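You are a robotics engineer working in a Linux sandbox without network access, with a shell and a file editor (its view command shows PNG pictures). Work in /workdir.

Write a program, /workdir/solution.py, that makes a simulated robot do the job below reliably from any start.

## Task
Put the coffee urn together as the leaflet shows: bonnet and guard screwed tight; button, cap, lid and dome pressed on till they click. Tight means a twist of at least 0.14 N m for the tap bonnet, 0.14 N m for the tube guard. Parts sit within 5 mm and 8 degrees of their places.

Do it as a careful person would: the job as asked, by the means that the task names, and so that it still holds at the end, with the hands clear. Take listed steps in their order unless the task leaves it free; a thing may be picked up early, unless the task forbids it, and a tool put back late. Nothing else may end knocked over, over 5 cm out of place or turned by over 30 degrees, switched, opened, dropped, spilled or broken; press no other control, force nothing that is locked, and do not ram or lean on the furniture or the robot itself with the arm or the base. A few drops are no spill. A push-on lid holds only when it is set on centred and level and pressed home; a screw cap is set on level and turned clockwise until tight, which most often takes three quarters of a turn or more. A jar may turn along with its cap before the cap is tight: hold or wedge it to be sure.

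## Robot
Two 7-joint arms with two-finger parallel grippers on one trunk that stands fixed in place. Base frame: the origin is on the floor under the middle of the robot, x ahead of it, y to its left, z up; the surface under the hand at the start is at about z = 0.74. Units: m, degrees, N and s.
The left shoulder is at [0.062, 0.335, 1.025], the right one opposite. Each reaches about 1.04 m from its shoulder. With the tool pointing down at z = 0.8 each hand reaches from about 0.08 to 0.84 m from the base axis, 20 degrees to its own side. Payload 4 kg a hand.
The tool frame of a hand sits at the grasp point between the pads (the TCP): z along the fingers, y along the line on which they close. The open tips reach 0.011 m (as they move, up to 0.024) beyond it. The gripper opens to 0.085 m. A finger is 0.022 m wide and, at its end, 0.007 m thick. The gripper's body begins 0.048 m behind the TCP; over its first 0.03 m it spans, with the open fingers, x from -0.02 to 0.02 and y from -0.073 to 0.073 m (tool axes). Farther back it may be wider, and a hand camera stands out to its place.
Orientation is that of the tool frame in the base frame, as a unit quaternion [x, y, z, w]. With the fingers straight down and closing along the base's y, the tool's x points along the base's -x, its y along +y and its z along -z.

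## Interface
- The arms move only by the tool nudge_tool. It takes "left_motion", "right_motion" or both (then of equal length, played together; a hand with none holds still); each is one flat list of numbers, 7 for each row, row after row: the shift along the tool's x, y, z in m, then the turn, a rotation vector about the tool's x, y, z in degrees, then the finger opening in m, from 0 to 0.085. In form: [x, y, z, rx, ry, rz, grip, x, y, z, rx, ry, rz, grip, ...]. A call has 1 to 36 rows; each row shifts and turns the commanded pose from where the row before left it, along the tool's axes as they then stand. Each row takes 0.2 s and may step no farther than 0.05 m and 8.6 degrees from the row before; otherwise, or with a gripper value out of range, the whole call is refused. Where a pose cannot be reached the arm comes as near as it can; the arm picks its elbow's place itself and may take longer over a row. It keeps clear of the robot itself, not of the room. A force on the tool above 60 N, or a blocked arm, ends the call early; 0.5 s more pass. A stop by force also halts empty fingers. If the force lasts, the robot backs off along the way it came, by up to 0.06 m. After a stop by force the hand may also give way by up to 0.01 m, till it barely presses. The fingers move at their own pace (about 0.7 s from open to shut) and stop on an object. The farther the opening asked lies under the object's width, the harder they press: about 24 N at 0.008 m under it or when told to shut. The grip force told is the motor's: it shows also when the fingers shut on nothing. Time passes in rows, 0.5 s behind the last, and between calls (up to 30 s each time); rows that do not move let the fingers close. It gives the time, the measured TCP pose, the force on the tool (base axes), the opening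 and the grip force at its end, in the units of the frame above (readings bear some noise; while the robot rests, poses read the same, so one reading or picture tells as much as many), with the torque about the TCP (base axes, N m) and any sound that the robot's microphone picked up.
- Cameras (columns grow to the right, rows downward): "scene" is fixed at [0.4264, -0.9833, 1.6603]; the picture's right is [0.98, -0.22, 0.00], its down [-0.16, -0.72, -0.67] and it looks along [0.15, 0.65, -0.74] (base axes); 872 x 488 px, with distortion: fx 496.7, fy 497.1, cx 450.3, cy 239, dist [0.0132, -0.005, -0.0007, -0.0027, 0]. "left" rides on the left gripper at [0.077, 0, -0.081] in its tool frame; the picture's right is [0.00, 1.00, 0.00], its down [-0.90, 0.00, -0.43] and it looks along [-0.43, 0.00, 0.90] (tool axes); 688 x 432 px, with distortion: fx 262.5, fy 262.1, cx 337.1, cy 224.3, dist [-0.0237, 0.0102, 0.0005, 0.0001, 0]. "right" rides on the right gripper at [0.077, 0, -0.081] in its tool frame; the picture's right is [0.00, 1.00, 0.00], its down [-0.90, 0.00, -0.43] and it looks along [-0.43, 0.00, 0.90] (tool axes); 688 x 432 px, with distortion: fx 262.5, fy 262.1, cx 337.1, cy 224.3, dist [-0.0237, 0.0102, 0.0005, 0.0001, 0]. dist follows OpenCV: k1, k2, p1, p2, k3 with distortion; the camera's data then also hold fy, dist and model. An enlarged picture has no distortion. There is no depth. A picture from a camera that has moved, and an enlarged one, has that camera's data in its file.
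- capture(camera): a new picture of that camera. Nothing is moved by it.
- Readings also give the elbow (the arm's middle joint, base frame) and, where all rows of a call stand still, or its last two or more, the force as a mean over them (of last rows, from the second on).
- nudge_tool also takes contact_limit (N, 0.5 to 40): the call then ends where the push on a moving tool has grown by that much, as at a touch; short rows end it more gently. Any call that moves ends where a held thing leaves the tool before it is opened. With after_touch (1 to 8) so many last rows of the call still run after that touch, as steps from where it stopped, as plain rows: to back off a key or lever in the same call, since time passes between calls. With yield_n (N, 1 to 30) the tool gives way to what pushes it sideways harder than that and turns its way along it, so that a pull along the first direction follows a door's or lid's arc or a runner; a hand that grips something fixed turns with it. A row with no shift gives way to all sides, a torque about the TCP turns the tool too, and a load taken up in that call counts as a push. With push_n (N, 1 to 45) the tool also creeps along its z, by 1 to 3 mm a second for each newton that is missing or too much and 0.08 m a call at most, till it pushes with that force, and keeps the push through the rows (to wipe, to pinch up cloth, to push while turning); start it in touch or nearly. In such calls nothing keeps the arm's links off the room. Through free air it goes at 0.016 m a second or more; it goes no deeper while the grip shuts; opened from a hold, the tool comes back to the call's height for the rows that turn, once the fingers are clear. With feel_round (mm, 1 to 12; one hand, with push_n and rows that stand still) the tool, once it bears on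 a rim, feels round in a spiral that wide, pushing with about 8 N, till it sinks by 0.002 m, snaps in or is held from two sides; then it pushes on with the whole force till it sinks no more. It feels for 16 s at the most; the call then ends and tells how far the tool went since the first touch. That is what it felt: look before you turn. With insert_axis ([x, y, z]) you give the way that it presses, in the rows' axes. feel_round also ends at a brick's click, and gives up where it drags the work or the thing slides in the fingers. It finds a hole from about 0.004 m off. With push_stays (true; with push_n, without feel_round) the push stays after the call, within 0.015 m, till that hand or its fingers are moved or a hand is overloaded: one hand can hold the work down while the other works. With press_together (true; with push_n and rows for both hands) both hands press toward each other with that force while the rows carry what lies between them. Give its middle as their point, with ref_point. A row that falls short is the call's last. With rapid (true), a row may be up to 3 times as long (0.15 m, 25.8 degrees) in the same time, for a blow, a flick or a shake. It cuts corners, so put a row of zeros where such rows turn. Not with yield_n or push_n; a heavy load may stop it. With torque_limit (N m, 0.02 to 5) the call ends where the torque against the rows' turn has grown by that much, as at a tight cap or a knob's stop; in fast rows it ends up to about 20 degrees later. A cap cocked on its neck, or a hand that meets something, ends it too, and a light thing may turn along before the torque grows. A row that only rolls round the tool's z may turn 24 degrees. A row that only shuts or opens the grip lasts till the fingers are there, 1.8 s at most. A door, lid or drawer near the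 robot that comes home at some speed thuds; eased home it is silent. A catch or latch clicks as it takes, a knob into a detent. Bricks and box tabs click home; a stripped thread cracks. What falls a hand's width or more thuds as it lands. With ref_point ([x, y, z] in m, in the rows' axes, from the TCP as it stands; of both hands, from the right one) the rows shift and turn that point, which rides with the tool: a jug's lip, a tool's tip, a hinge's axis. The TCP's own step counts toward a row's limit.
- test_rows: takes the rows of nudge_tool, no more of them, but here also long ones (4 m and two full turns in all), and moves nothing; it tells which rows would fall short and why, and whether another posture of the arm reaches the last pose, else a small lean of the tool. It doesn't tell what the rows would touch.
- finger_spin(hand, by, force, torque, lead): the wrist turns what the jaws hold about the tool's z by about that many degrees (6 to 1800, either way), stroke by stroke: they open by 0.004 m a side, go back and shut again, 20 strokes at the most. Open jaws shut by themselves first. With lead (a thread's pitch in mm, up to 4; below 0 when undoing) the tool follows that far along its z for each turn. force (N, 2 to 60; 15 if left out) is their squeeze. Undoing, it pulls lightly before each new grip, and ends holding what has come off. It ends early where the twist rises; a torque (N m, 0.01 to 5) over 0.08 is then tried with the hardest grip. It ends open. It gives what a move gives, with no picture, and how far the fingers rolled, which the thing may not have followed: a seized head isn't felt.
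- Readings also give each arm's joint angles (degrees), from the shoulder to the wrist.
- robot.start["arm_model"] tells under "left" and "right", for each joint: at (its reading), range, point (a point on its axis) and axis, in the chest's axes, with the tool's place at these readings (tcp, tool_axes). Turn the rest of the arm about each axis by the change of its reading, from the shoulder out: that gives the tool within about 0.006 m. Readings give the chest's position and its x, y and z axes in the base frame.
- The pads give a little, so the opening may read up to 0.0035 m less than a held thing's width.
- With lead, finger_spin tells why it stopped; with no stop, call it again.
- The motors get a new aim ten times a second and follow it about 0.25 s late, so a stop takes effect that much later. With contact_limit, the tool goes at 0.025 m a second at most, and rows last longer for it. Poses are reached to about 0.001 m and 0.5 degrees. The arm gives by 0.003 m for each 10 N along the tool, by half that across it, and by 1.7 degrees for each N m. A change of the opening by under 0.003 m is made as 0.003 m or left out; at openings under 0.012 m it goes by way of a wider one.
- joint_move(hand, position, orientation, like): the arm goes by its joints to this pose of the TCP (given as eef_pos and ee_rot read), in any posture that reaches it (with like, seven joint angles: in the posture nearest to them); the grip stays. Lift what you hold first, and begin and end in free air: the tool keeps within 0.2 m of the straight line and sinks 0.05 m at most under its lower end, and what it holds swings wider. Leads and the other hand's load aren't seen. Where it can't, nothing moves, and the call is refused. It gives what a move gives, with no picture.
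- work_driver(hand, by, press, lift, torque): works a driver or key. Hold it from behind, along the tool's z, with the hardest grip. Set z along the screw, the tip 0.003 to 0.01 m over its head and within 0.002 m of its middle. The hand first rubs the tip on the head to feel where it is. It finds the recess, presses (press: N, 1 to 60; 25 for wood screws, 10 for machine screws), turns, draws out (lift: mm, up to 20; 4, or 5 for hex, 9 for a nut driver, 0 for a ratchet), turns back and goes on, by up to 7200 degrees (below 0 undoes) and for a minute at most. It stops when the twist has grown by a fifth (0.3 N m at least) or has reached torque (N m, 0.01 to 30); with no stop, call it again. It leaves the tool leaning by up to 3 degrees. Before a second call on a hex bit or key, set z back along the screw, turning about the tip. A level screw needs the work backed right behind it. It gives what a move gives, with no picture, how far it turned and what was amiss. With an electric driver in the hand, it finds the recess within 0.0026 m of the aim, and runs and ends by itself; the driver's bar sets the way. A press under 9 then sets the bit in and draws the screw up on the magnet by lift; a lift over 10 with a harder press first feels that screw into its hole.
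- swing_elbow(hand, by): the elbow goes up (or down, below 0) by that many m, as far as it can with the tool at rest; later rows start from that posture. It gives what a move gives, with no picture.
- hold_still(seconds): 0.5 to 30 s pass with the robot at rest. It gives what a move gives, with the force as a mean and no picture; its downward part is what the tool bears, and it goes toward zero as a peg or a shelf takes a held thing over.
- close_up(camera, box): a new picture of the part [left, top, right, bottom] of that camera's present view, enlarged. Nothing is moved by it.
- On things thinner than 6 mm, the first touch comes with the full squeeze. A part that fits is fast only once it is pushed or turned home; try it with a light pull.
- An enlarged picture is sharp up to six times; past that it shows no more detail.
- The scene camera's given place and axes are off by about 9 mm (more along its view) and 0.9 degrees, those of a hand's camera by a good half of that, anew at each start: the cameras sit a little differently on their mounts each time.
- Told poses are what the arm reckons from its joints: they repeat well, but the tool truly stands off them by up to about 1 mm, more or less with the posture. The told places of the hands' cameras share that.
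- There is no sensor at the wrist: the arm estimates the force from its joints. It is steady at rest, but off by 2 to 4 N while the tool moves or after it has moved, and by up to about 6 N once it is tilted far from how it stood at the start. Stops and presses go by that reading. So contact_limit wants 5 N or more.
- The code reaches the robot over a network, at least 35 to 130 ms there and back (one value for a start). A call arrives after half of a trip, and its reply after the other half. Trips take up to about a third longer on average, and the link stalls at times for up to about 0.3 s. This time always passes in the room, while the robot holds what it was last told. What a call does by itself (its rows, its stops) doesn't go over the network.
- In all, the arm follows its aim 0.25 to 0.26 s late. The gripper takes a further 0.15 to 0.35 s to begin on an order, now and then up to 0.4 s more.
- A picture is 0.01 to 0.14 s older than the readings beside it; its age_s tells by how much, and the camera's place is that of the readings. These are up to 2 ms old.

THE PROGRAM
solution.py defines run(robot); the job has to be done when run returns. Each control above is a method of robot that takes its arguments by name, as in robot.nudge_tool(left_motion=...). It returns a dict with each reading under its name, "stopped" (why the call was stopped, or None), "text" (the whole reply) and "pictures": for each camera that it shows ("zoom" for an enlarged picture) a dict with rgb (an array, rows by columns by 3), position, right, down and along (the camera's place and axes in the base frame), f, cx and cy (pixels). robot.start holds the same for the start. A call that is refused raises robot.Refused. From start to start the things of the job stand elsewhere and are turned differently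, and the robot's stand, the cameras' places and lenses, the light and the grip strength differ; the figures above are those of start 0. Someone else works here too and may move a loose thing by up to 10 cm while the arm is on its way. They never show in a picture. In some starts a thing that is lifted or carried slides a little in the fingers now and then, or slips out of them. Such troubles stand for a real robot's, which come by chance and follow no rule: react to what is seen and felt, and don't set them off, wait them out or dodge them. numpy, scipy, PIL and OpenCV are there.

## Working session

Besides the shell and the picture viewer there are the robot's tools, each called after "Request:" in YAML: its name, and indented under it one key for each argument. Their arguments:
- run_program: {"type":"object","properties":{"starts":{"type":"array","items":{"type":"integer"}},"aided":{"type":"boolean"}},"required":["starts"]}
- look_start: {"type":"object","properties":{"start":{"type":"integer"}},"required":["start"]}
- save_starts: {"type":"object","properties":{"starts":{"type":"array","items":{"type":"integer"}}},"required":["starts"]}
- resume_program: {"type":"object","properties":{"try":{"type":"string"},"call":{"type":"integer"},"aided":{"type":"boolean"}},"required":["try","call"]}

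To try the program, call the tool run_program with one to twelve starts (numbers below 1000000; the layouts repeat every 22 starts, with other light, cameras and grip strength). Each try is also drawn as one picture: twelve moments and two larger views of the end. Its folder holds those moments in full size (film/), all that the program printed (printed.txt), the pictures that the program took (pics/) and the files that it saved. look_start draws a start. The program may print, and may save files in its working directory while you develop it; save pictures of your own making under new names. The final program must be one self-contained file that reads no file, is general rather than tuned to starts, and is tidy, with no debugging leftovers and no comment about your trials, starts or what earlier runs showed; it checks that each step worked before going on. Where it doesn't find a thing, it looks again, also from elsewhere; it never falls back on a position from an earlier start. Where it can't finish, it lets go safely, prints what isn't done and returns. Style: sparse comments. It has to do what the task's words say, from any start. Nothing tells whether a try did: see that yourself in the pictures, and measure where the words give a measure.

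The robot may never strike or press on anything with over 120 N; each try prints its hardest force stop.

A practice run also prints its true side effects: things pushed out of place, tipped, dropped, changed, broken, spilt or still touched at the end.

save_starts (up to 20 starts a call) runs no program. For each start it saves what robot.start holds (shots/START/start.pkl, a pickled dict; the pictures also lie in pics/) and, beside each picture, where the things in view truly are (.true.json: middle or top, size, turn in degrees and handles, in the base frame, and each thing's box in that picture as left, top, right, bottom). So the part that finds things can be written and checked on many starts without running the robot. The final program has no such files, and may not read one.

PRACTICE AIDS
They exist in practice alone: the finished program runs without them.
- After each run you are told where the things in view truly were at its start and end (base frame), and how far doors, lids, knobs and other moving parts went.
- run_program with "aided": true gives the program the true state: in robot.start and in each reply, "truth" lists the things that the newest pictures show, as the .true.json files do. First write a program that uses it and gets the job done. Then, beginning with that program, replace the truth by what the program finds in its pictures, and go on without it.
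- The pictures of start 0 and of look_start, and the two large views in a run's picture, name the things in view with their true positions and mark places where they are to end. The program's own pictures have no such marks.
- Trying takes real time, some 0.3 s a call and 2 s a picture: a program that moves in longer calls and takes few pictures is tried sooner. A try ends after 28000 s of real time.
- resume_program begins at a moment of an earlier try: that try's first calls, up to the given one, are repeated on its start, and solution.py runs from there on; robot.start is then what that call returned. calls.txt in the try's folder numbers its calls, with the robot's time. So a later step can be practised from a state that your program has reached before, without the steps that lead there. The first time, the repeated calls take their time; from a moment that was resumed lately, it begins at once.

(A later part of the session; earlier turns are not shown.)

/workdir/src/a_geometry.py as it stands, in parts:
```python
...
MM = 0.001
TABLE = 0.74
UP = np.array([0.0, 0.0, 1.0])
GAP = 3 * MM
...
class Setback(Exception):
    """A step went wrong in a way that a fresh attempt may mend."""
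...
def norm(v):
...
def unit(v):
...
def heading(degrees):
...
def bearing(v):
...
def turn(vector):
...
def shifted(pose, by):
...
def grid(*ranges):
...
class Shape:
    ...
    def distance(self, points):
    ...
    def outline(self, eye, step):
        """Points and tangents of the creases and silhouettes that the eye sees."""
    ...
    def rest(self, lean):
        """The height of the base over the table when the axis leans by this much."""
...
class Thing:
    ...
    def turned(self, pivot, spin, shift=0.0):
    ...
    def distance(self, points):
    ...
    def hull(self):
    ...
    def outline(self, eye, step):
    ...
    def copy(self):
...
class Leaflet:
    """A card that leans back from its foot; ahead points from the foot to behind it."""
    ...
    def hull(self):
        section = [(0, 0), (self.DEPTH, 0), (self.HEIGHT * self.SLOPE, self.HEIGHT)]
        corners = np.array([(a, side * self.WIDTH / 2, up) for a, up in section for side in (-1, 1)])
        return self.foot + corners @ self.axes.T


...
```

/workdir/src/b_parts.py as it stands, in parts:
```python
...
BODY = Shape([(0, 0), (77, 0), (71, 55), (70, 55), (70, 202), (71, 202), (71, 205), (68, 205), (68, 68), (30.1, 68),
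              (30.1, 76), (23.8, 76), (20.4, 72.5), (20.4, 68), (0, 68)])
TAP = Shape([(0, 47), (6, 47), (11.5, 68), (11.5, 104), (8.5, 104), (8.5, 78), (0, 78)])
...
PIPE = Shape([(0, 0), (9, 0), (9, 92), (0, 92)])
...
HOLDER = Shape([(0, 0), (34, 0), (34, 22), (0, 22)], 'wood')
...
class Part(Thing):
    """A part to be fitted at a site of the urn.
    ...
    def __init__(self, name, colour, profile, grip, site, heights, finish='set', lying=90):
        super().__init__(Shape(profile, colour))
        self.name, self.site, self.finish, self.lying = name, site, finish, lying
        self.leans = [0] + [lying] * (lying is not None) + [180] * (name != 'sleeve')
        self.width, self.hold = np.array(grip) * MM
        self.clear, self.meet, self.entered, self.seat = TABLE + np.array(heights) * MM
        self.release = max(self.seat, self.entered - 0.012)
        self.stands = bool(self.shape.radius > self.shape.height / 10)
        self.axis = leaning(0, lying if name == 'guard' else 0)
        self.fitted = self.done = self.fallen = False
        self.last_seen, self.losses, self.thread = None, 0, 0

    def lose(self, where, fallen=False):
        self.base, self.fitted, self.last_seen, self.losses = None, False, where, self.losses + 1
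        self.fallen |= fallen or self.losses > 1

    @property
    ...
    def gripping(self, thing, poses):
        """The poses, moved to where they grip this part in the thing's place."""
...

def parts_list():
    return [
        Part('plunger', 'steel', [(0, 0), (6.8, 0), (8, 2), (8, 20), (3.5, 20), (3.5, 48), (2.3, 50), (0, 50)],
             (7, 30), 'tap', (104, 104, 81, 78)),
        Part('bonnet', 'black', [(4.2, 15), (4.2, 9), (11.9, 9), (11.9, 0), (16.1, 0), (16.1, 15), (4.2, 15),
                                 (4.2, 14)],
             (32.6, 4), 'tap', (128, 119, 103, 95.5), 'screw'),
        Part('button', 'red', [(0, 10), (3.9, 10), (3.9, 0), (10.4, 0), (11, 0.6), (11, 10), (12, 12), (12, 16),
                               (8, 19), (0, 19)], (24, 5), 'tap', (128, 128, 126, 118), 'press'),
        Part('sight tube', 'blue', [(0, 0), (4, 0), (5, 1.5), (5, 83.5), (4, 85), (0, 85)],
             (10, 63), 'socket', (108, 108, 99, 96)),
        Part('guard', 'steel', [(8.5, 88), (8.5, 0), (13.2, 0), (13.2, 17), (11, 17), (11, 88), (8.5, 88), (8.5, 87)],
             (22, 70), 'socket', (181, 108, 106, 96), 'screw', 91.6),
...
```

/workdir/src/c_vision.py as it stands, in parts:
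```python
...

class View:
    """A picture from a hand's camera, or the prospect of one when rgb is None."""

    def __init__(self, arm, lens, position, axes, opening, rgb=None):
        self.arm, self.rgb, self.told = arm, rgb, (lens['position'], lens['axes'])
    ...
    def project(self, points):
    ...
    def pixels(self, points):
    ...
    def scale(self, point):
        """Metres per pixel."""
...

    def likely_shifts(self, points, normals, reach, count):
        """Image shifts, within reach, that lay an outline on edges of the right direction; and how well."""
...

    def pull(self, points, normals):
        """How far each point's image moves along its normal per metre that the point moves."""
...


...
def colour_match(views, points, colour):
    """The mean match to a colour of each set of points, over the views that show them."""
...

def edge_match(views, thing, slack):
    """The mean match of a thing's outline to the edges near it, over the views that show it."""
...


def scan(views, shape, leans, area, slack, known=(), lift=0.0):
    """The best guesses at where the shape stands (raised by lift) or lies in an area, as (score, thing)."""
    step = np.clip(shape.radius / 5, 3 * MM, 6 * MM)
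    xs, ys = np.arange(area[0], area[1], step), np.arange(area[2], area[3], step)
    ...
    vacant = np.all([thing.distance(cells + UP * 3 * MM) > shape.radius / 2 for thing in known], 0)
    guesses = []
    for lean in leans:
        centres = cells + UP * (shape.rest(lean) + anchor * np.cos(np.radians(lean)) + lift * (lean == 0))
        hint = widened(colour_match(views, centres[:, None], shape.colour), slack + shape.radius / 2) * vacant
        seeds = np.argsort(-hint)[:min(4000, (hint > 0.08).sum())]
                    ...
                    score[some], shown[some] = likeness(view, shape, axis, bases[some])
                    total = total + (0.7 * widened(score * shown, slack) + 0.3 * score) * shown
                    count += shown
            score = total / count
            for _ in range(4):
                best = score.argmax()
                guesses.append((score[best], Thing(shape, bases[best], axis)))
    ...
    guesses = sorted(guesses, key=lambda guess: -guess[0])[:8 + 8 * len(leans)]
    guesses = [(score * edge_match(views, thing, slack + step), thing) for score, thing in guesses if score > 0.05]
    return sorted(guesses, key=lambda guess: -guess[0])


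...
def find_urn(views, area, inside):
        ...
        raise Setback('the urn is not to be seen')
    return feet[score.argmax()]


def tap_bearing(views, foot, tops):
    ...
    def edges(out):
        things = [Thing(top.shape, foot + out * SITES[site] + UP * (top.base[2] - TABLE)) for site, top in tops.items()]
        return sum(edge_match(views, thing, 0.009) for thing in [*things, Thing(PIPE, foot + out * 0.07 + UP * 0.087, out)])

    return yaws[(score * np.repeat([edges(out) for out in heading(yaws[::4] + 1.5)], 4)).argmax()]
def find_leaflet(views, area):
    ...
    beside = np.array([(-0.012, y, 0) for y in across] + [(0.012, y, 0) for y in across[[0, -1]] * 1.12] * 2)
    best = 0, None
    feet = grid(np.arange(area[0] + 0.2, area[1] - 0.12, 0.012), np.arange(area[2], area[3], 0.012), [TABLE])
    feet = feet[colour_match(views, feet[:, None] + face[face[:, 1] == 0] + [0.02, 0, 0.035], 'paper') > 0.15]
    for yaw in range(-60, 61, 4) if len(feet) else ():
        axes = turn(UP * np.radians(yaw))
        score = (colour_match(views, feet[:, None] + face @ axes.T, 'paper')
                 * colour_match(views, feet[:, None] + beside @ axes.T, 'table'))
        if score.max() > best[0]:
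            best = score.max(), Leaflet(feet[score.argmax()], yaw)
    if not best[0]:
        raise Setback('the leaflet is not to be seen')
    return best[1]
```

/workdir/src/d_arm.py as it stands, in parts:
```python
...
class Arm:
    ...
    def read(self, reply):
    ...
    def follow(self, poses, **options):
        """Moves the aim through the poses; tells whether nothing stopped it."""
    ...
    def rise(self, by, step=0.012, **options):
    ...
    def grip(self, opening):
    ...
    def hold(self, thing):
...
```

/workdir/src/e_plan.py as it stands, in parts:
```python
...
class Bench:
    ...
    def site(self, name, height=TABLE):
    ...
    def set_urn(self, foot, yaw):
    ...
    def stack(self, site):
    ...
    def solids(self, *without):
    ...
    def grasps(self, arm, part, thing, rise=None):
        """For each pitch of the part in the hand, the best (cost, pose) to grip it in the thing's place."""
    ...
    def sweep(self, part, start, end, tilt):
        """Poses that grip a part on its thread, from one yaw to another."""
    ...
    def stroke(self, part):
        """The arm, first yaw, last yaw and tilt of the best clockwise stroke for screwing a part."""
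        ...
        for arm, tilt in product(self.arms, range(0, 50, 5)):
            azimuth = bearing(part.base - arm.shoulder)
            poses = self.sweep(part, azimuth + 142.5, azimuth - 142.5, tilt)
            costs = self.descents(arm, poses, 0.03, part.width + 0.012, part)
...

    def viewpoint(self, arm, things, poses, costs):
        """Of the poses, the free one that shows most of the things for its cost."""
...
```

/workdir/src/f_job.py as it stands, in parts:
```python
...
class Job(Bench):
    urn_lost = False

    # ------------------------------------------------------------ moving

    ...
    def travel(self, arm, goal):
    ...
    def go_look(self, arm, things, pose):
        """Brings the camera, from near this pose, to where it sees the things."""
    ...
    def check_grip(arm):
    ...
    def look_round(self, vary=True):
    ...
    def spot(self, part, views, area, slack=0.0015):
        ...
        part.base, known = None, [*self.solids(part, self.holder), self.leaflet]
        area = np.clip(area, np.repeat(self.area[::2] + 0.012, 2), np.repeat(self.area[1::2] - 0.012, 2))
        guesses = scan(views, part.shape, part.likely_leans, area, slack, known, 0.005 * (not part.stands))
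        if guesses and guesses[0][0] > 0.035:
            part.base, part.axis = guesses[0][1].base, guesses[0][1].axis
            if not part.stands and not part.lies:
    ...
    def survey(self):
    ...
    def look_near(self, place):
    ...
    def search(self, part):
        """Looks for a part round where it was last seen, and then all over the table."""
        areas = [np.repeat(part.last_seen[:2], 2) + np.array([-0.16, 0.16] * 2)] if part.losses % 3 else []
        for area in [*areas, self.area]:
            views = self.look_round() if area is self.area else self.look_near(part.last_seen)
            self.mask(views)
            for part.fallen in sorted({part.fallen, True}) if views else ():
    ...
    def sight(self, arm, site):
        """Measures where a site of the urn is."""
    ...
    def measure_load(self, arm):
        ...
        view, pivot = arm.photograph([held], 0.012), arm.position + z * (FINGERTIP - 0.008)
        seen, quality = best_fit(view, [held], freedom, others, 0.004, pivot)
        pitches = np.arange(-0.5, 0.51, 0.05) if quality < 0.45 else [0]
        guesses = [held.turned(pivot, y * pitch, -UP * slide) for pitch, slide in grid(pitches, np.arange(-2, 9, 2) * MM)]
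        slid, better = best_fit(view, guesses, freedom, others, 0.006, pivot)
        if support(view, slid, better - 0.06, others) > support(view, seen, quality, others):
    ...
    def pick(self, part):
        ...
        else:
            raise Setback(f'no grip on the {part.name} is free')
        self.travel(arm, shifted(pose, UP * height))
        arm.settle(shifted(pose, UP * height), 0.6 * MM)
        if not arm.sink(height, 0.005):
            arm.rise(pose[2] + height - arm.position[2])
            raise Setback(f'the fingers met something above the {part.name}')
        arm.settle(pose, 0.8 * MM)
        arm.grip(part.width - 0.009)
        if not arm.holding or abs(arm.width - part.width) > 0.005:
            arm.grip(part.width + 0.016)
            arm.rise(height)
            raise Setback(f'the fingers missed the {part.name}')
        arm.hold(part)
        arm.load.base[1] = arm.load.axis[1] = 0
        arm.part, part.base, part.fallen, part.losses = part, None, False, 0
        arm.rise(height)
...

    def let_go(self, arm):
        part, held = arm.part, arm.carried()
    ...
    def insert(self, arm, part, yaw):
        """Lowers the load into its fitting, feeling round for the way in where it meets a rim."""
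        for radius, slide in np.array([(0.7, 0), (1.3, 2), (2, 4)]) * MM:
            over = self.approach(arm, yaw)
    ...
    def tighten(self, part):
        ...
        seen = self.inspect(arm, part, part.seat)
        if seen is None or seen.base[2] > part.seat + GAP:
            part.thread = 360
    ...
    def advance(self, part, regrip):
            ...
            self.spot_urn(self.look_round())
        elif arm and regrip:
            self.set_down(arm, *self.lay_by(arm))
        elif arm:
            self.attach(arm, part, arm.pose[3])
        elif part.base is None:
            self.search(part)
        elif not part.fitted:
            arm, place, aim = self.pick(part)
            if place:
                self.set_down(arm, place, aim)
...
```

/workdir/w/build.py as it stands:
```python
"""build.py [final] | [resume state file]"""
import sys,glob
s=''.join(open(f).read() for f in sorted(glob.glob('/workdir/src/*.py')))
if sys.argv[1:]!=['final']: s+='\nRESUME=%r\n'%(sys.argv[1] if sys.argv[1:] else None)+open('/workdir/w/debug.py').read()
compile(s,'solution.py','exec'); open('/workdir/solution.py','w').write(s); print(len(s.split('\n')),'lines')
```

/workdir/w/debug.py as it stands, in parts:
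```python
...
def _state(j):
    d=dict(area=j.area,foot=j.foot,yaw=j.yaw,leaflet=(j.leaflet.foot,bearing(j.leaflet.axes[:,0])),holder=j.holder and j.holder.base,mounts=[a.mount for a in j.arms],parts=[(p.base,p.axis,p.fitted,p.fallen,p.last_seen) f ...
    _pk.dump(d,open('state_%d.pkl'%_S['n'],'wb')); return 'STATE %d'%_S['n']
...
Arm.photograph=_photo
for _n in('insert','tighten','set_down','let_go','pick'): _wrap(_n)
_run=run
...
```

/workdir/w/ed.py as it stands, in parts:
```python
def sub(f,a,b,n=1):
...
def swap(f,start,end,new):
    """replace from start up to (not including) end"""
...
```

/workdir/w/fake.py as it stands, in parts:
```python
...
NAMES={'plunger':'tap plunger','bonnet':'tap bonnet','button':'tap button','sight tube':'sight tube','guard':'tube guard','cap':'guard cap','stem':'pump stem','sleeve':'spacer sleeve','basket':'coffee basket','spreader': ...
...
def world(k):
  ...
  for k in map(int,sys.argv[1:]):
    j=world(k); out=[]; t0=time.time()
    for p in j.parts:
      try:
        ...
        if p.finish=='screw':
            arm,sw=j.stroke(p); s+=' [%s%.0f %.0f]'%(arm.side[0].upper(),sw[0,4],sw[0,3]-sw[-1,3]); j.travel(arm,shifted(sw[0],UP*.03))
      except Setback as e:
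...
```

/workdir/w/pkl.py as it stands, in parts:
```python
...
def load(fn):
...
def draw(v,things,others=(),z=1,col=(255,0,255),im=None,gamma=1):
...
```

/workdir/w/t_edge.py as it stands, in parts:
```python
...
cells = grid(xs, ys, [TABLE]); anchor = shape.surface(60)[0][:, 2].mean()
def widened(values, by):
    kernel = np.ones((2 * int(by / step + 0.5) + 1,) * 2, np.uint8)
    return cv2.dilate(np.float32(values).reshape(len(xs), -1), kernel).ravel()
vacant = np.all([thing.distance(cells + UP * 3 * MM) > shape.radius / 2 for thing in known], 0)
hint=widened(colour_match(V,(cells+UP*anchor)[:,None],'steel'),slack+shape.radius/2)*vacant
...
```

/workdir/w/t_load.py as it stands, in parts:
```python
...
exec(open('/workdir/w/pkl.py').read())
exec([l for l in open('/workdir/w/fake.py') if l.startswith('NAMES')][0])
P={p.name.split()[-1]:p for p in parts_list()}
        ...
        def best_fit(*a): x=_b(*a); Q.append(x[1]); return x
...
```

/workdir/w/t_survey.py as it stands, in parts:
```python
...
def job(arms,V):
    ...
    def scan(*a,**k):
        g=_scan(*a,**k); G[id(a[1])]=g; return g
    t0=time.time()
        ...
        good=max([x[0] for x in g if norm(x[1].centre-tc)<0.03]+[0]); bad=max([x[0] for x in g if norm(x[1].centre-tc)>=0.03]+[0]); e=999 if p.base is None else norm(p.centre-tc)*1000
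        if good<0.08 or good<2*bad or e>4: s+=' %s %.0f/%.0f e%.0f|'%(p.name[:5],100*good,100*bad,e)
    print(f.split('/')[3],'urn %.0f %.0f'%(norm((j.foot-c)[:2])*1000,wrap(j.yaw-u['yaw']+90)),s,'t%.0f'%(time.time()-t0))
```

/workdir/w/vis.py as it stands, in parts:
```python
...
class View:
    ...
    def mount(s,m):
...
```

```bash
cd /workdir && cp -r src w/src_022 && python3 - <<'E'
exec(open('/workdir/w/ed.py').read())
# parts
sub('b',"self.leans = [0] + [lying] * (lying is not None) + [180] * (name != 'sleeve')","self.leans = [0] if lying is None else [0, lying] + [180] * (name != 'sleeve')")
sub('b',"(11.9, 0), (16.1, 0), (16.1, 15), (4.2, 15),","(11.9, 0), (16.3, 0), (16.3, 15), (4.2, 15),")
sub('b',"""        self.last_seen, self.losses, self.thread = None, 0, 0

    def lose(self, where, fallen=False):
        self.base, self.fitted, self.last_seen, self.losses = None, False, where, self.losses + 1
        self.fallen |= fallen or self.losses > 1
""","""        self.missed_at, self.thread = [], 0

    def lose(self, where, fallen=False):
        self.base, self.fitted = None, False
        self.missed_at.append(where)
        self.fallen |= fallen or len(self.missed_at) > 1
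""")
sub('b',"""def parts_list():
""","""TAP_GRIP = Part('tap', 'steel', TAP.profile / MM, (23, 92), 'tap', (104, 104, 104, 0))


def parts_list():
""")
# scan
sub('c','''def scan(views, shape, leans, area, slack, known=(), lift=0.0):
    """The best guesses at where the shape stands (raised by lift) or lies in an area, as (score, thing)."""
''','''def scan(views, shape, leans, area, slack, known, doubted, lift):
    """The best guesses at where the shape stands (raised by lift) or lies in an area, as (score, thing)."""
''')
sub('c',"""    guesses = []
    for lean in leans:
""","""    guesses, trust = [], 0.5 ** sum(norm((cells - place)[:, :2]) < 0.04 for place in doubted)
    for lean in leans:
""")
sub('c',"""            score = total / count
            for _ in range(4):
""","""            score = total / count * trust
            for _ in range(4 if 0 < lean < 180 else 12):
""")
swap('c',"    best = 0, None\n    feet = grid(np.arange(area[0] + 0.2","    if not best[0]:\n        raise Setback('the leaflet",'''    feet = grid(np.arange(area[0] + 0.2, area[1] - 0.12, 0.012), np.arange(area[2], area[3], 0.012), [TABLE])
    feet = feet[colour_match(views, feet[:, None] + face[face[:, 1] == 0] + [0.02, 0, 0.035], 'paper') > 0.15]
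    best = 0, None
    for yaw in range(-60, 61, 4) if len(feet) else ():
        axes = turn(UP * np.radians(yaw))
        score = (colour_match(views, feet[:, None] + face @ axes.T, 'paper')
                 * colour_match(views, feet[:, None] + beside @ axes.T, 'table'))
        if score.max() > best[0]:
            best = score.max(), Leaflet(feet[score.argmax()], yaw)
''')
sub('c',"""        return sum(edge_match(views, thing, 0.009) for thing in [*things, Thing(PIPE, foot + out * 0.07 + UP * 0.087, out)])
""","""        things.append(Thing(PIPE, foot + out * 0.07 + UP * 0.087, out))
        return sum(edge_match(views, thing, 0.009) for thing in things)
""")
sub('a',"""        corners = np.array([(a, side * self.WIDTH / 2, up) for a, up in section for side in (-1, 1)])
        return self.foot + corners @ self.axes.T
""","""        corners = np.array([(a, side * self.WIDTH / 2, up) for a, up in section for side in (-1, 1)])
        return self.foot + (corners + np.sign(corners - [0.16, 0, 0]) * 0.012) @ self.axes.T
""")
# job
sub('f',"""        area = np.clip(area, np.repeat(self.area[::2] + 0.012, 2), np.repeat(self.area[1::2] - 0.012, 2))
        guesses = scan(views, part.shape, part.likely_leans, area, slack, known, 0.005 * (not part.stands))
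        if guesses and guesses[0][0] > 0.035:
""","""        top = self.area + [0, -0.05, 0.012, -0.012]
        guesses = scan(views, part.shape, part.likely_leans, np.clip(area, top[[0, 0, 2, 2]], top[[1, 1, 3, 3]]), slack,
                       known, part.missed_at[1:], 0.005 * (not part.stands))
        if guesses and guesses[0][0] > 0.035 * 0.8 ** len(part.missed_at[1:]):
""")
sub('f',"""        areas = [np.repeat(part.last_seen[:2], 2) + np.array([-0.16, 0.16] * 2)] if part.losses % 3 else []
        for area in [*areas, self.area]:
            views = self.look_round() if area is self.area else self.look_near(part.last_seen)
""","""        near = [np.repeat(part.missed_at[-1][:2], 2) + [-0.16, 0.16] * 2] if len(part.missed_at) % 2 else []
        for area in [*near, self.area]:
            views = self.look_round() if area is self.area else self.look_near(part.missed_at[-1])
""")
sub('f',"""        seen, quality = best_fit(view, [held], freedom, others, 0.004, pivot)
        pitches = np.arange(-0.5, 0.51, 0.05) if quality < 0.45 else [0]
        guesses = [held.turned(pivot, y * pitch, -UP * slide) for pitch, slide in grid(pitches, np.arange(-2, 9, 2) * MM)]
""","""        sways = (0, -0.02, 0.02, -0.04, 0.04) if held.shape.height > 0.06 else (0,)
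        seen, quality = best_fit(view, [held.turned(pivot, y * sway) for sway in sways], freedom, others, 0.004, pivot)
        pitches = np.arange(-0.5, 0.51, 0.05) if quality < 0.45 else [0]
        guesses = [held.turned(pivot, y * pitch, -UP * slide * MM) for pitch, slide in grid(pitches, range(-2, 9, 2))]
""")
sub('f',"""            raise Setback(f'no grip on the {part.name} is free')
        self.travel(arm, shifted(pose, UP * height))
""","""            raise Setback(f'no grip on the {part.name} is free')
        self.seize(arm, part, pose, height)
        arm.hold(part)
        arm.load.base[1] = arm.load.axis[1] = 0
        arm.part, part.base, part.fallen, part.missed_at = part, None, False, []
        arm.rise(height)
        self.check_grip(arm)
        return arm, place, aim

    def seize(self, arm, part, pose, height):
        self.travel(arm, shifted(pose, UP * height))
""")
swap('f',"        arm.hold(part)\n        arm.load.base[1] = arm.load.axis[1] = 0\n        arm.part, part.base, part.fallen, part.losses","    def let_go",'''
    def haul_urn(self):
        """Drags the urn by its tap to where the hands have room for screwing."""
        self.least_stroke = 1
        pull, swing = self.handier_place()
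        options = [(*option, arm) for arm in self.arms
                   for option in self.grasps(arm, TAP_GRIP, self.mounts['tap']).values()]
        if not options:
            raise Setback('the tap is out of reach')
        _, pose, arm = min(options, key=lambda option: option[0])
        arm.opening = TAP_GRIP.width + 0.012
        self.go_look(arm, self.stack('tap'), shifted(pose, UP * 0.045))
        self.sight(arm, 'tap')
        self.seize(arm, TAP_GRIP, TAP_GRIP.gripping(self.mounts['tap'], pose), 0.04)
        lever = arm.aim[:3] - self.foot
        arm.follow(np.array([np.r_[self.foot + pull * share + turn(UP * np.radians(swing * share)) @ lever,
                                   arm.aim[3] + swing * share, arm.aim[4]] for share in np.linspace(0, 1, 25)]))
        arm.grip(TAP_GRIP.width + 0.012)
        arm.rise(0.045)
        self.set_urn(self.foot + pull, self.yaw + swing)
        self.urn_lost = True

''')
sub('f',"    urn_lost = False\n\n","    urn_lost, least_stroke = False, 60\n\n")
sub('f',"np.array([(0.7, 0), (1.3, 2), (2, 4)])","np.array([(0.7, 0), (1.3, 2), (2, 4), (3, 4)])")
sub('f',"seen.base[2] > part.seat + GAP:","seen.base[2] > part.seat + 0.0045:")
sub('f',"""        elif arm and regrip:
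""","""        elif arm and regrip and part.stands:
""")
sub('f',"""        elif part.base is None:
            self.search(part)
""","""        elif part.base is None:
            self.search(part)
        elif len(self.stack('tap')) == 1 and self.leeway() < self.least_stroke:
            self.haul_urn()
""")
sub('e',"azimuth = bearing(part.base - arm.shoulder)\n            poses = self.sweep","azimuth = bearing(self.site(part.site) - arm.shoulder)\n            poses = self.sweep")
sub('e',"""    def viewpoint(self""",'''    def leeway(self):
        """The shortest of the strokes that the screwed parts allow."""
        try:
            return min(start - end for _, start, end, _ in (self.stroke(p) for p in self.parts if p.finish == 'screw'))
        except Setback:
            return 0

    def handier_place(self):
        """A small shift and turn of the urn that leaves more room for screwing."""
        foot, yaw, best = self.foot, self.yaw, (self.leeway(), None)
        loose = np.vstack([thing.hull() for thing in self.solids(*self.mounts.values(), *self.trim)])
        for arm, pull, swing in product(self.arms, (0.015, 0.03), (0, -10, 10, -20, 20)):
            pull = unit((arm.shoulder - foot) * [1, 1, 0]) * pull
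            self.set_urn(foot + pull, yaw + swing)
            if min(mount.distance(loose).min() for mount in self.mounts.values()) > 0.012:
                merit = min(self.leeway(), 90) - norm(pull) * 300 - abs(swing) / 2
                best = max(best, (merit, (pull, swing)), key=lambda option: option[0])
        self.set_urn(foot, yaw)
        if best[1] is None:
            raise Setback('there is no handier place for the urn')
        return best[1]

    def viewpoint(self''')
sub('/workdir/w/fake.py',"arm,sw=j.stroke(p);","arm,*sw=j.stroke(p); sw=j.sweep(p,*sw);")
sub('/workdir/w/fake.py',"    j=world(k); out=[]; t0=time.time()\n","""    j=world(k); out=[]; t0=time.time(); l=j.leeway(); out.append('leeway %.0f'%l)
    if l<60:
        pull,swing=j.handier_place(); out.append('haul %s %s grips %s'%(pull*1000,swing,[(a.side,k_,round(c,1),p_[3:]) for a in j.arms for k_,(c,p_) in j.grasps(a,TAP_GRIP,j.mounts['tap']).items()])); j.set_urn(j.foot+pull,j.yaw+swing)
""")
sub('/workdir/w/debug.py',"p.fallen,p.last_seen","p.fallen,p.missed_at",0)
sub('/workdir/w/debug.py',"for _n in('insert',","for _n in('haul_urn','insert',")
E
grep -n "losses\|last_seen" src/*.py; python3 w/fake.py 17 10; python3 w/t_load.py tube guard stem
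```

```text
17 t15 leeway 0|haul [-28.968  -7.799   0.   ] 0 grips [('right', -50, np.float64(5.7), array([-124.324,  -50.   ])), ('right', 60, np.float64(4.0), array([55.676, 60.   ])), ('right', 50, np.float64(3.2), array([55.676, 50.   ]))]|plun R20|bonn R20 [R20 75]|butt R20|sigh R20|guar R60/-30 R20 [R15 75]|cap R20|stem R10|slee R0|bask R0|spre R20|lid R10|dome R30
10 t8 leeway 75|plun R20|bonn R20 [R20 105]|butt R20|sigh R10|guar R-30/60 R20 [R15 75]|cap R10|stem R10|slee R0|bask L20|spre L10|lid L10|dome R0
tube 21:10 -0.1,0.4,-0.8 t0.4/0 q73 | 21:11 -1.0,0.3,-0.5 t0.6/0 q69 | 21:12 0.2,-0.9,-1.1 t0.3/0 q65 | 21:14 0.9,-0.3,-0.6 t0.6/0 q70 | 21:15 -1.6,-1.1,-0.3 t0.8/0 q66 | 21:6 0.8,0.1,-0.1 t0.7/1 q69 | 21:8 0.1,0.4,-1.0 t0.1/0 q72 | 21:9 -1.7,-0.5,0.1 t0.4/0 q67 | 22:10 -1.0,0.5,-0.1 t0.8/0 q75 | 22:15 -2.1,-1.1,-0.4 t0.8/0 q48 | 22:16 -0.3,0.1,-0.3 t0.5/1 q68 | 22:18 1.4,-2.9,0.9 t0.7/0 q54 | 22:18 1.4,-3.1,0.3 t2.9/2 q59 | 22:19 -0.2,0.7,-0.3 t0.3/0 q76 | 22:9 -1.8,-0.9,-0.2 t0.4/0 q80
guard 21:10 -0.8,0.4,-0.2 t0.3/0 q73 | 21:10 -0.3,1.1,-0.3 t0.5/1 q73 | 21:11 -1.9,0.5,0.3 t92.1/91 q44 | 21:11 0.2,-0.8,0.1 t0.6/1 q73 | 21:12 -0.5,-1.0,-1.9 t0.2/0 q71 | 21:12 1.0,-0.5,-0.7 t0.6/1 q72 | 21:14 0.1,-1.6,-2.0 t0.2/1 q43 | 21:14 0.2,-1.2,-2.0 t0.4/1 q62 | 21:15 -1.5,-1.5,1.1 t0.7/1 q51 | 21:15 -2.0,-1.5,-0.5 t0.4/0 q70 | 21:6 0.2,-1.8,-0.6 t0.3/1 q74 | 21:6 0.7,0.4,-0.9 t0.4/1 q79 | 21:8 -0.0,0.1,0.5 t91.4/92 q75 | 21:8 0.8,-0.4,-0.4 t0.3/0 q68 | 21:9 -1.8,-0.2,0.1 t0.3/0 q71 | 21:9 -1.7,0.9,-0.1 t0.9/1 q49 | 22:10 -0.3,-0.2,-0.1 t0.7/1 q66 | 22:10 -0.2,0.1,-0.6 t0.7/1 q74 | 22:15 -0.4,-1.6,1.2 t1.5/1 q44 | 22:15 -1.9,-0.6,0.2 t0.7/1 q47 | 22:16 0.1,-0.7,0.3 t90.5/90 q64 | 22:16 1.8,-0.9,-2.1 t1.5/1 q46 | 22:18 1.7,1.4,-0.9 t92.4/92 q41 | 22:18 1.4,0.8,-1.9 t0.5/1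 q70 | 22:19 -1.7,0.3,0.1 t0.6/1 q58 | 22:19 -0.2,1.1,-0.2 t0.6/1 q70 | 22:9 -1.8,-0.6,1.0 t0.5/1 q65 | 22:9 -1.7,1.9,-0.2 t1.0/1 q47
stem 21:10 -1.4,0.8,-0.6 t0.1/0 q69 | 21:10 -1.2,0.6,-1.3 t0.7/0 q73 | 21:11 -0.8,0.6,-1.5 t0.3/0 q68 | 21:12 0.4,-0.6,0.1 t0.3/0 q72 | 21:14 1.6,-0.9,-0.7 t0.1/0 q56 | 21:15 -1.8,-0.2,-0.8 t0.5/0 q70 | 21:6 0.9,0.1,-0.7 t0.2/0 q69 | 21:8 0.4,-0.1,-1.0 t0.4/0 q74 | 21:9 -1.0,-1.0,-0.3 t0.3/0 q72 | 22:10 -0.1,0.2,-1.5 t0.4/0 q69 | 22:15 -1.2,-0.9,-2.1 t0.1/0 q69 | 22:15 -1.5,-0.7,-2.2 t2.1/2 q70 | 22:16 0.2,-0.3,-0.3 t0.6/0 q62 | 22:18 1.7,-2.3,-1.3 t0.4/0 q55 | 22:19 -0.5,-0.1,-0.4 t0.3/0 q78 | 22:9 -1.0,-1.1,-1.0 t0.3/0 q69
```

```bash
cd /workdir && (python3 w/t_survey.py 022_ > w/o1.txt 2>&1 & python3 w/t_survey.py 021_ > w/o2.txt 2>&1; wait; cat w/o1.txt w/o2.txt)
```

```text
022_start10 urn 3 1  guard 20/5 e7| t31
022_start13 urn 2 0  plung 7/3 e1| sight 7/2 e1| sleev 19/12 e1| t31
022_start15 urn 4 1  sight 6/1 e1| t32
022_start16 urn 4 2  sight 8/1 e1| t29
022_start17 urn 3 0  sight 7/1 e1| sleev 20/11 e1| t30
022_start18 urn 8 0  guard 18/4 e5| t27
022_start19 urn 16 -6  t30
022_start9 urn 0 -1  sight 8/1 e2| t25
021_start10 urn 3 2  t31
021_start11 urn 3 2  t31
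021_start12 urn 4 0  sight 5/2 e1| sleev 23/13 e0| lid 33/23 e1| t33
021_start14 urn 2 -2  sight 5/2 e1| t29
021_start15 urn 4 1  sight 6/1 e1| t33
021_start6 urn 3 2  sleev 16/9 e2| baske 0/11 e24| lid 26/17 e1| t27
021_start8 urn 2 -1  sight 6/2 e1| lid 37/21 e1| t29
021_start9 urn 0 0  sight 7/0 e2| t25
```

```bash
cd /workdir && grep -h "< survey" runs/021_start6/log.txt | cut -c1-200; cat > w/t_ov.py <<'E'
import sys
args=sys.argv[1:]; sys.argv=sys.argv[:1]
exec(open('/workdir/w/t_survey.py').read().split("if __name__")[0])
f='/workdir/runs/%s/wide.pkl'%args[0]
arms,V,T=views(f); j=job(arms,V); j.survey()
if args[1]=='urn': things=[*j.mounts.values(),*j.trim]; tc=np.array(T['urn body']['centre'])
else: p=[p for p in j.parts if p.name==args[1]][0]; things=[p]; tc=np.array(T[NAMES[p.name]]['centre'])
ims=[]
for v in V:
    c=v.project(tc)
    if 0<c[0]<688 and 0<c[1]<432:
        o=v.open.copy(); v.open[:]=1; im=draw(v,things); im[o==0]=im[o==0]*0.8
        ims.append(cv2.getRectSubPix(im,(340,340),tuple(map(float,c))))
ims+=[ims[0]*0]*(-len(ims)%4)
cv2.imwrite('/workdir/w/%s'%args[2],np.vstack([np.hstack(ims[i:i+4]) for i in range(0,len(ims),4)]))
E
(python3 w/t_ov.py 021_start6 basket m1.png & python3 w/t_ov.py 022_start19 urn m2.png; wait)
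```

```text
35 t43 < survey STATE 35 urn err [2.3 2.5] 1.0 area [ 340. 1060. -905.  495.] plun:2 bonn:3 butt:3 sigh:2 guar:2 cap:2 stem:1 slee:2 bask:2 spre:1 lid:1 dome:2 mounts [array([-1.6,  0.1,  6.6, -0.4, -
```

View /workdir/w/m1.png

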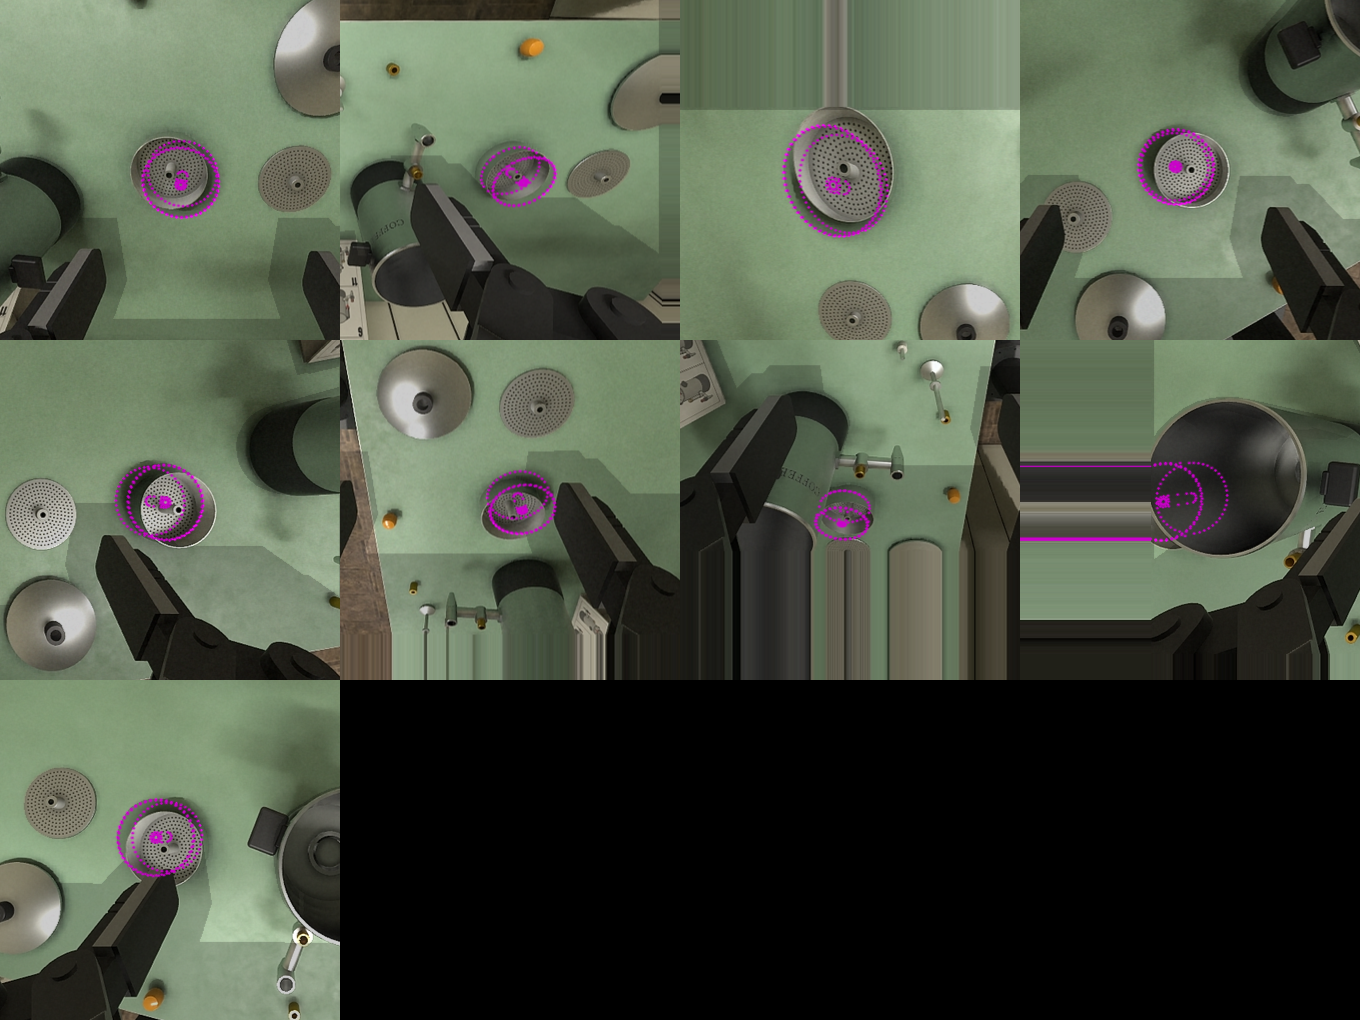

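View /workdir/w/m2.png

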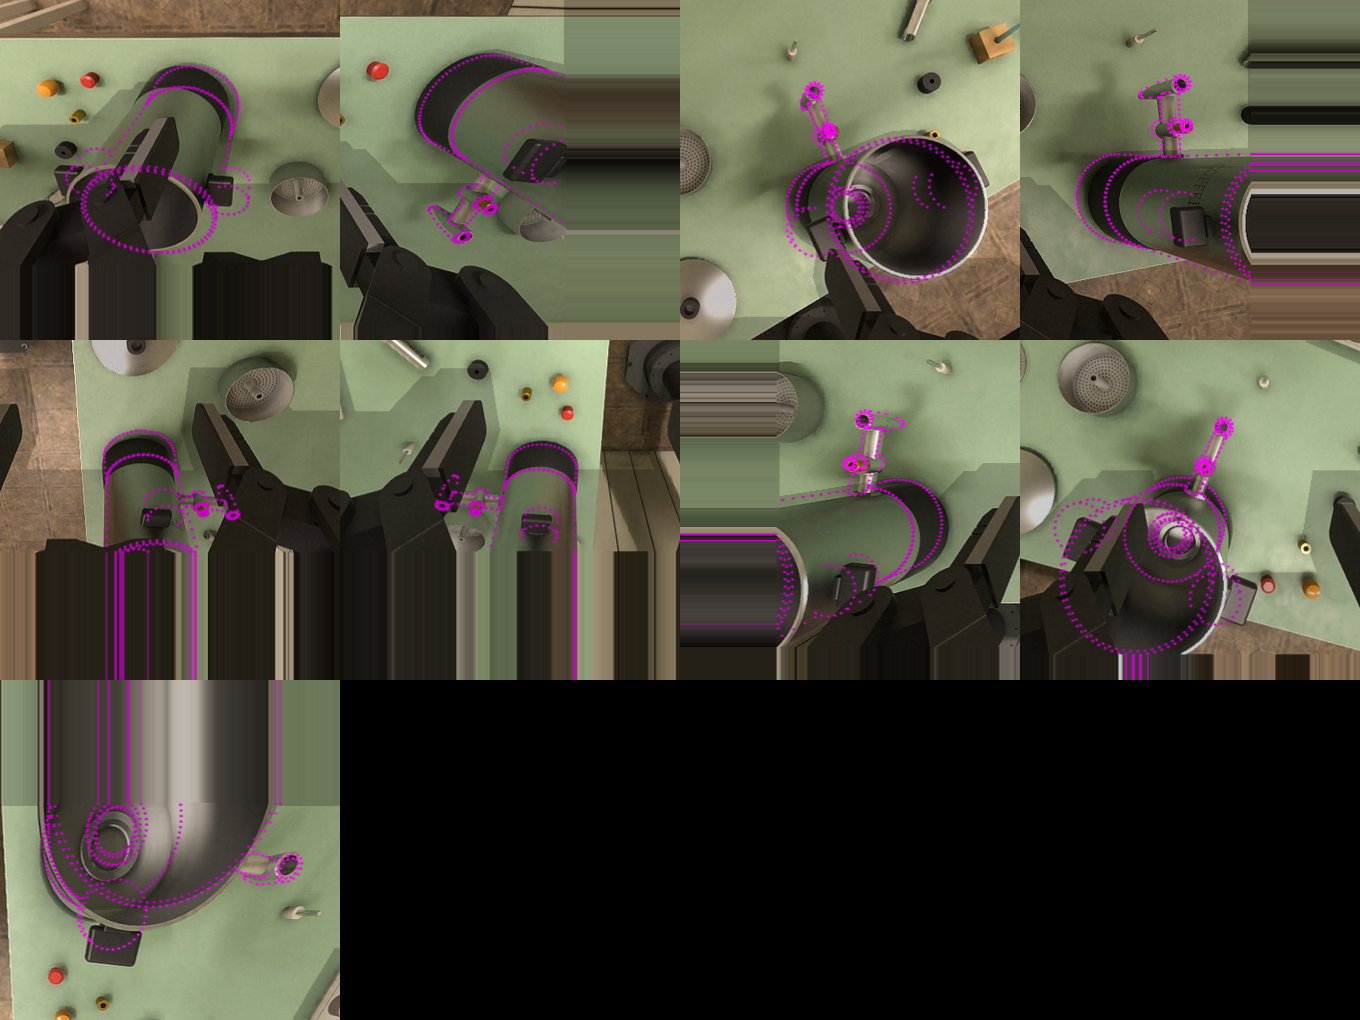

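```bash
cd /workdir && python3 - <<'E'
exec(open('/workdir/w/ed.py').read())
swap('c',"def edge_match(","def scan(",'''def widened(values, cells):
    return cv2.dilate(np.float32(values), np.ones((2 * int(cells + 0.5) + 1,) * 2, np.uint8))


def edge_match(views, thing, slack, reach=0.0):
    """How well a thing's outline meets the edges in views that agree within slack, and its best place within reach."""
    step = 1.2 * MM + reach / 25
    steps = np.arange(-int((reach + slack) / step), int((reach + slack) / step) + 1) * step
    shifts, loose, exact, count = grid(steps, steps, [0]), 0, 0, 0.5
    for view in views:
        if view.open[view.pixels(thing.centre)] or thing.shape is BODY:
            points, normals, share = view.outline([thing], spacing=3)
            if share > (0.2 if thing.shape is BODY else 0.6) and len(points) > 11:
                thin = slice(None, None, 1 + len(points) // 150)
                score = view.agreement(view.project(points[thin] + shifts[:, None]), normals[thin])
                loose += np.maximum(widened(score.reshape(len(steps), -1), slack / step).ravel(), 0)
                exact, count = exact + score, count + 1
    if count < 1:
        return 0.0, thing
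    best = np.argmax((loose + 0.4 * exact) * (norm(shifts) <= reach))
    return loose[best] / count, Thing(thing.shape, thing.base + shifts[best], thing.axis)


''')
swap('c',"    def likely_shifts(","    def pull(",'''    def agreement(self, spots, normals):
        """For each placing of an outline, how well it lies on edges of the right direction."""
        nx, ny = normals.T
        grain = cv2.remap(self.grain, np.float32(spots), None, cv2.INTER_LINEAR)
        return np.float32((grain[..., 0] * (nx * nx - ny * ny) + grain[..., 1] * 2 * nx * ny).mean(1))

    def likely_shifts(self, points, normals, reach, count):
        """Image shifts, within reach, that lay an outline on the edges; and how well."""
        radius = max(2, int(reach / self.scale(points.mean(0))))
        steps = np.arange(-radius, radius + 1, 1 + radius // 35)
        shifts, thin = grid(steps, steps), slice(None, None, 1 + len(points) // 200)
        score = self.agreement(self.project(points[thin]) + shifts[:, None], normals[thin])
        peaks = np.flatnonzero(score == widened(score.reshape(len(steps), -1), 2).ravel())
        return shifts[peaks[np.argsort(-score[peaks])[:count]]], score.max()

''')
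swap('c',"    def widened(values, by):","    vacant =",'''    def spread(values, by):
        return widened(values.reshape(len(xs), -1), by / step).ravel()

''')
sub('c',"hint = widened(colour","hint = spread(colour")
sub('c',"0.7 * widened(score * shown, slack)","0.7 * spread(score * shown, slack)")
sub('c',"""    guesses = [(score * edge_match(views, thing, slack + step), thing) for score, thing in guesses if score > 0.05]
    return sorted(guesses, key=lambda guess: -guess[0])
""","""    guesses = [(score, *edge_match(views, thing, slack, 0.6 * shape.radius)) for score, thing in guesses if score > 0.05]
    return sorted(((score * match, thing) for score, match, thing in guesses), key=lambda guess: -guess[0])
""")
sub('c',"    return feet[score.argmax()]\n","    return edge_match(views, Thing(BODY, feet[score.argmax()]), 0.004, 0.025)[1].base\n")
sub('c',"sum(edge_match(views, thing, 0.009) for","sum(edge_match(views, thing, 0.009)[0] for")
sub('c',"""def widened(values, cells):
    return cv2.dilate(np.float32(values), np.ones((2 * int(cells + 0.5) + 1,) * 2, np.uint8))


""","")
sub('c',"class View:",'''def widened(values, cells):
    return cv2.dilate(np.float32(values), np.ones((2 * int(cells + 0.5) + 1,) * 2, np.uint8))


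class View:''')
E
(python3 w/t_survey.py 022_ > w/o1.txt 2>&1 & python3 w/t_survey.py 021_ > w/o2.txt 2>&1; wait; cat w/o1.txt w/o2.txt)
```

```text
022_start10 urn 3 1  t32
022_start13 urn 2 0  plung 7/3 e1| sight 7/2 e1| sleev 19/12 e1| t31
022_start15 urn 4 1  sight 6/1 e1| guard 23/4 e7| lid 34/18 e1| t31
022_start16 urn 2 1  sight 8/1 e1| t28
022_start17 urn 3 0  sight 7/1 e1| sleev 20/11 e1| lid 45/23 e1| t30
022_start18 urn 6 0  guard 20/4 e10| t30
022_start19 urn 3 -1  cap 27/14 e1| t32
022_start9 urn 2 0  sight 8/1 e2| t27
021_start10 urn 3 1  t30
021_start11 urn 2 1  t32
021_start12 urn 6 -3  sight 5/1 e1| guard 22/7 e7| sleev 24/13 e0| lid 34/23 e1| t31
021_start14 urn 4 0  sight 5/3 e1| guard 22/0 e4| t28
021_start15 urn 4 1  sight 6/1 e1| guard 23/3 e7| lid 34/18 e1| t30
021_start6 urn 3 2  sleev 16/9 e2| lid 28/17 e1| t26
021_start8 urn 2 -1  sight 6/2 e1| lid 37/20 e1| t31
021_start9 urn 2 0  sight 8/0 e2| t30
```

```bash
cd /workdir && python3 - <<'E'
exec(open('/workdir/w/ed.py').read())
sub('b',"[180] * (name != 'sleeve')","[180] * (name not in ('sleeve', 'sight tube'))")
sub('c','''def scan(views, shape, leans, area, slack, known, doubted, lift):
    """The best guesses at where the shape stands (raised by lift) or lies in an area, as (score, thing)."""
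''','''def scan(views, part, area, slack, known):
    """The best guesses at where a part stands or lies in an area, as (score, thing)."""
    shape, leans = part.shape, part.likely_leans
''')
sub('c',"""    guesses, trust = [], 0.5 ** sum(norm((cells - place)[:, :2]) < 0.04 for place in doubted)
    for lean in leans:
        centres = cells + UP * (shape.rest(lean) + anchor * np.cos(np.radians(lean)) + lift * (lean == 0))
""","""    guesses = []
    for lean in leans:
        centres = cells + UP * (shape.rest(lean) + anchor * np.cos(np.radians(lean)))
        trust = 0.5 ** sum(norm((cells - place)[:, :2]) < 0.04 for place in part.missed_at[1:])
        if lean == 0 and not part.stands:
            holder = cells[:, None] + heading(np.arange(0, 360, 90.0)) * 0.016 + UP * HOLDER.height
            centres, trust = centres + UP * 0.005, trust * (0.5 + 3 * colour_match(views, holder, 'wood'))
""")
sub('f',"""        guesses = scan(views, part.shape, part.likely_leans, np.clip(area, top[[0, 0, 2, 2]], top[[1, 1, 3, 3]]), slack,
                       known, part.missed_at[1:], 0.005 * (not part.stands))
""","""        guesses = scan(views, part, np.clip(area, top[[0, 0, 2, 2]], top[[1, 1, 3, 3]]), slack, known)
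""")
sub('/workdir/w/t_survey.py',"G[id(a[1])]=g","G[id(a[1].shape)]=g")
sub('/workdir/w/t_survey.py',"good<0.08 or good<2*bad or e>4","good<0.13 or good<2*bad or e>4")
E
(python3 w/t_survey.py 022_ > w/o1.txt 2>&1 & python3 w/t_survey.py 021_ > w/o2.txt 2>&1; wait; cat w/o1.txt w/o2.txt); awk 'length>120{print FILENAME": "FNR}' src/*.py
```

```text
022_start10 urn 3 1  plung 10/4 e2| t32
022_start13 urn 2 0  plung 7/3 e1| sleev 19/12 e1| t32
022_start15 urn 4 1  guard 23/4 e7| lid 34/18 e1| t36
022_start16 urn 2 1  guard 11/3 e2| t30
022_start17 urn 3 0  plung 13/3 e2| sleev 20/11 e1| lid 45/23 e1| t29
022_start18 urn 6 0  guard 20/4 e10| t25
022_start19 urn 3 -1  cap 27/14 e1| t30
022_start9 urn 2 0  t26
021_start10 urn 3 1  plung 10/4 e2| t32
021_start11 urn 2 1  t32
021_start12 urn 6 -3  guard 22/7 e7| sleev 24/13 e0| lid 34/23 e1| t36
021_start14 urn 4 0  plung 12/3 e2| sight 12/1 e1| guard 22/0 e4| t28
021_start15 urn 4 1  guard 23/3 e7| lid 34/18 e1| t29
021_start6 urn 3 2  sleev 16/9 e2| lid 28/17 e1| t23
021_start8 urn 2 -1  lid 37/20 e1| t30
021_start9 urn 2 0  t29
src/c_vision.py: 328
```

```bash
cd /workdir && python3 - <<'E'
exec(open('/workdir/w/ed.py').read())
sub('c',"""    guesses = [(score, *edge_match(views, thing, slack, 0.6 * shape.radius)) for score, thing in guesses if score > 0.05]
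""","""    reach = 0.6 * shape.radius
    guesses = [(score, *edge_match(views, thing, slack, reach)) for score, thing in guesses if score > 0.05]
""")
E
python3 w/build.py
```

```text
1721 lines
```

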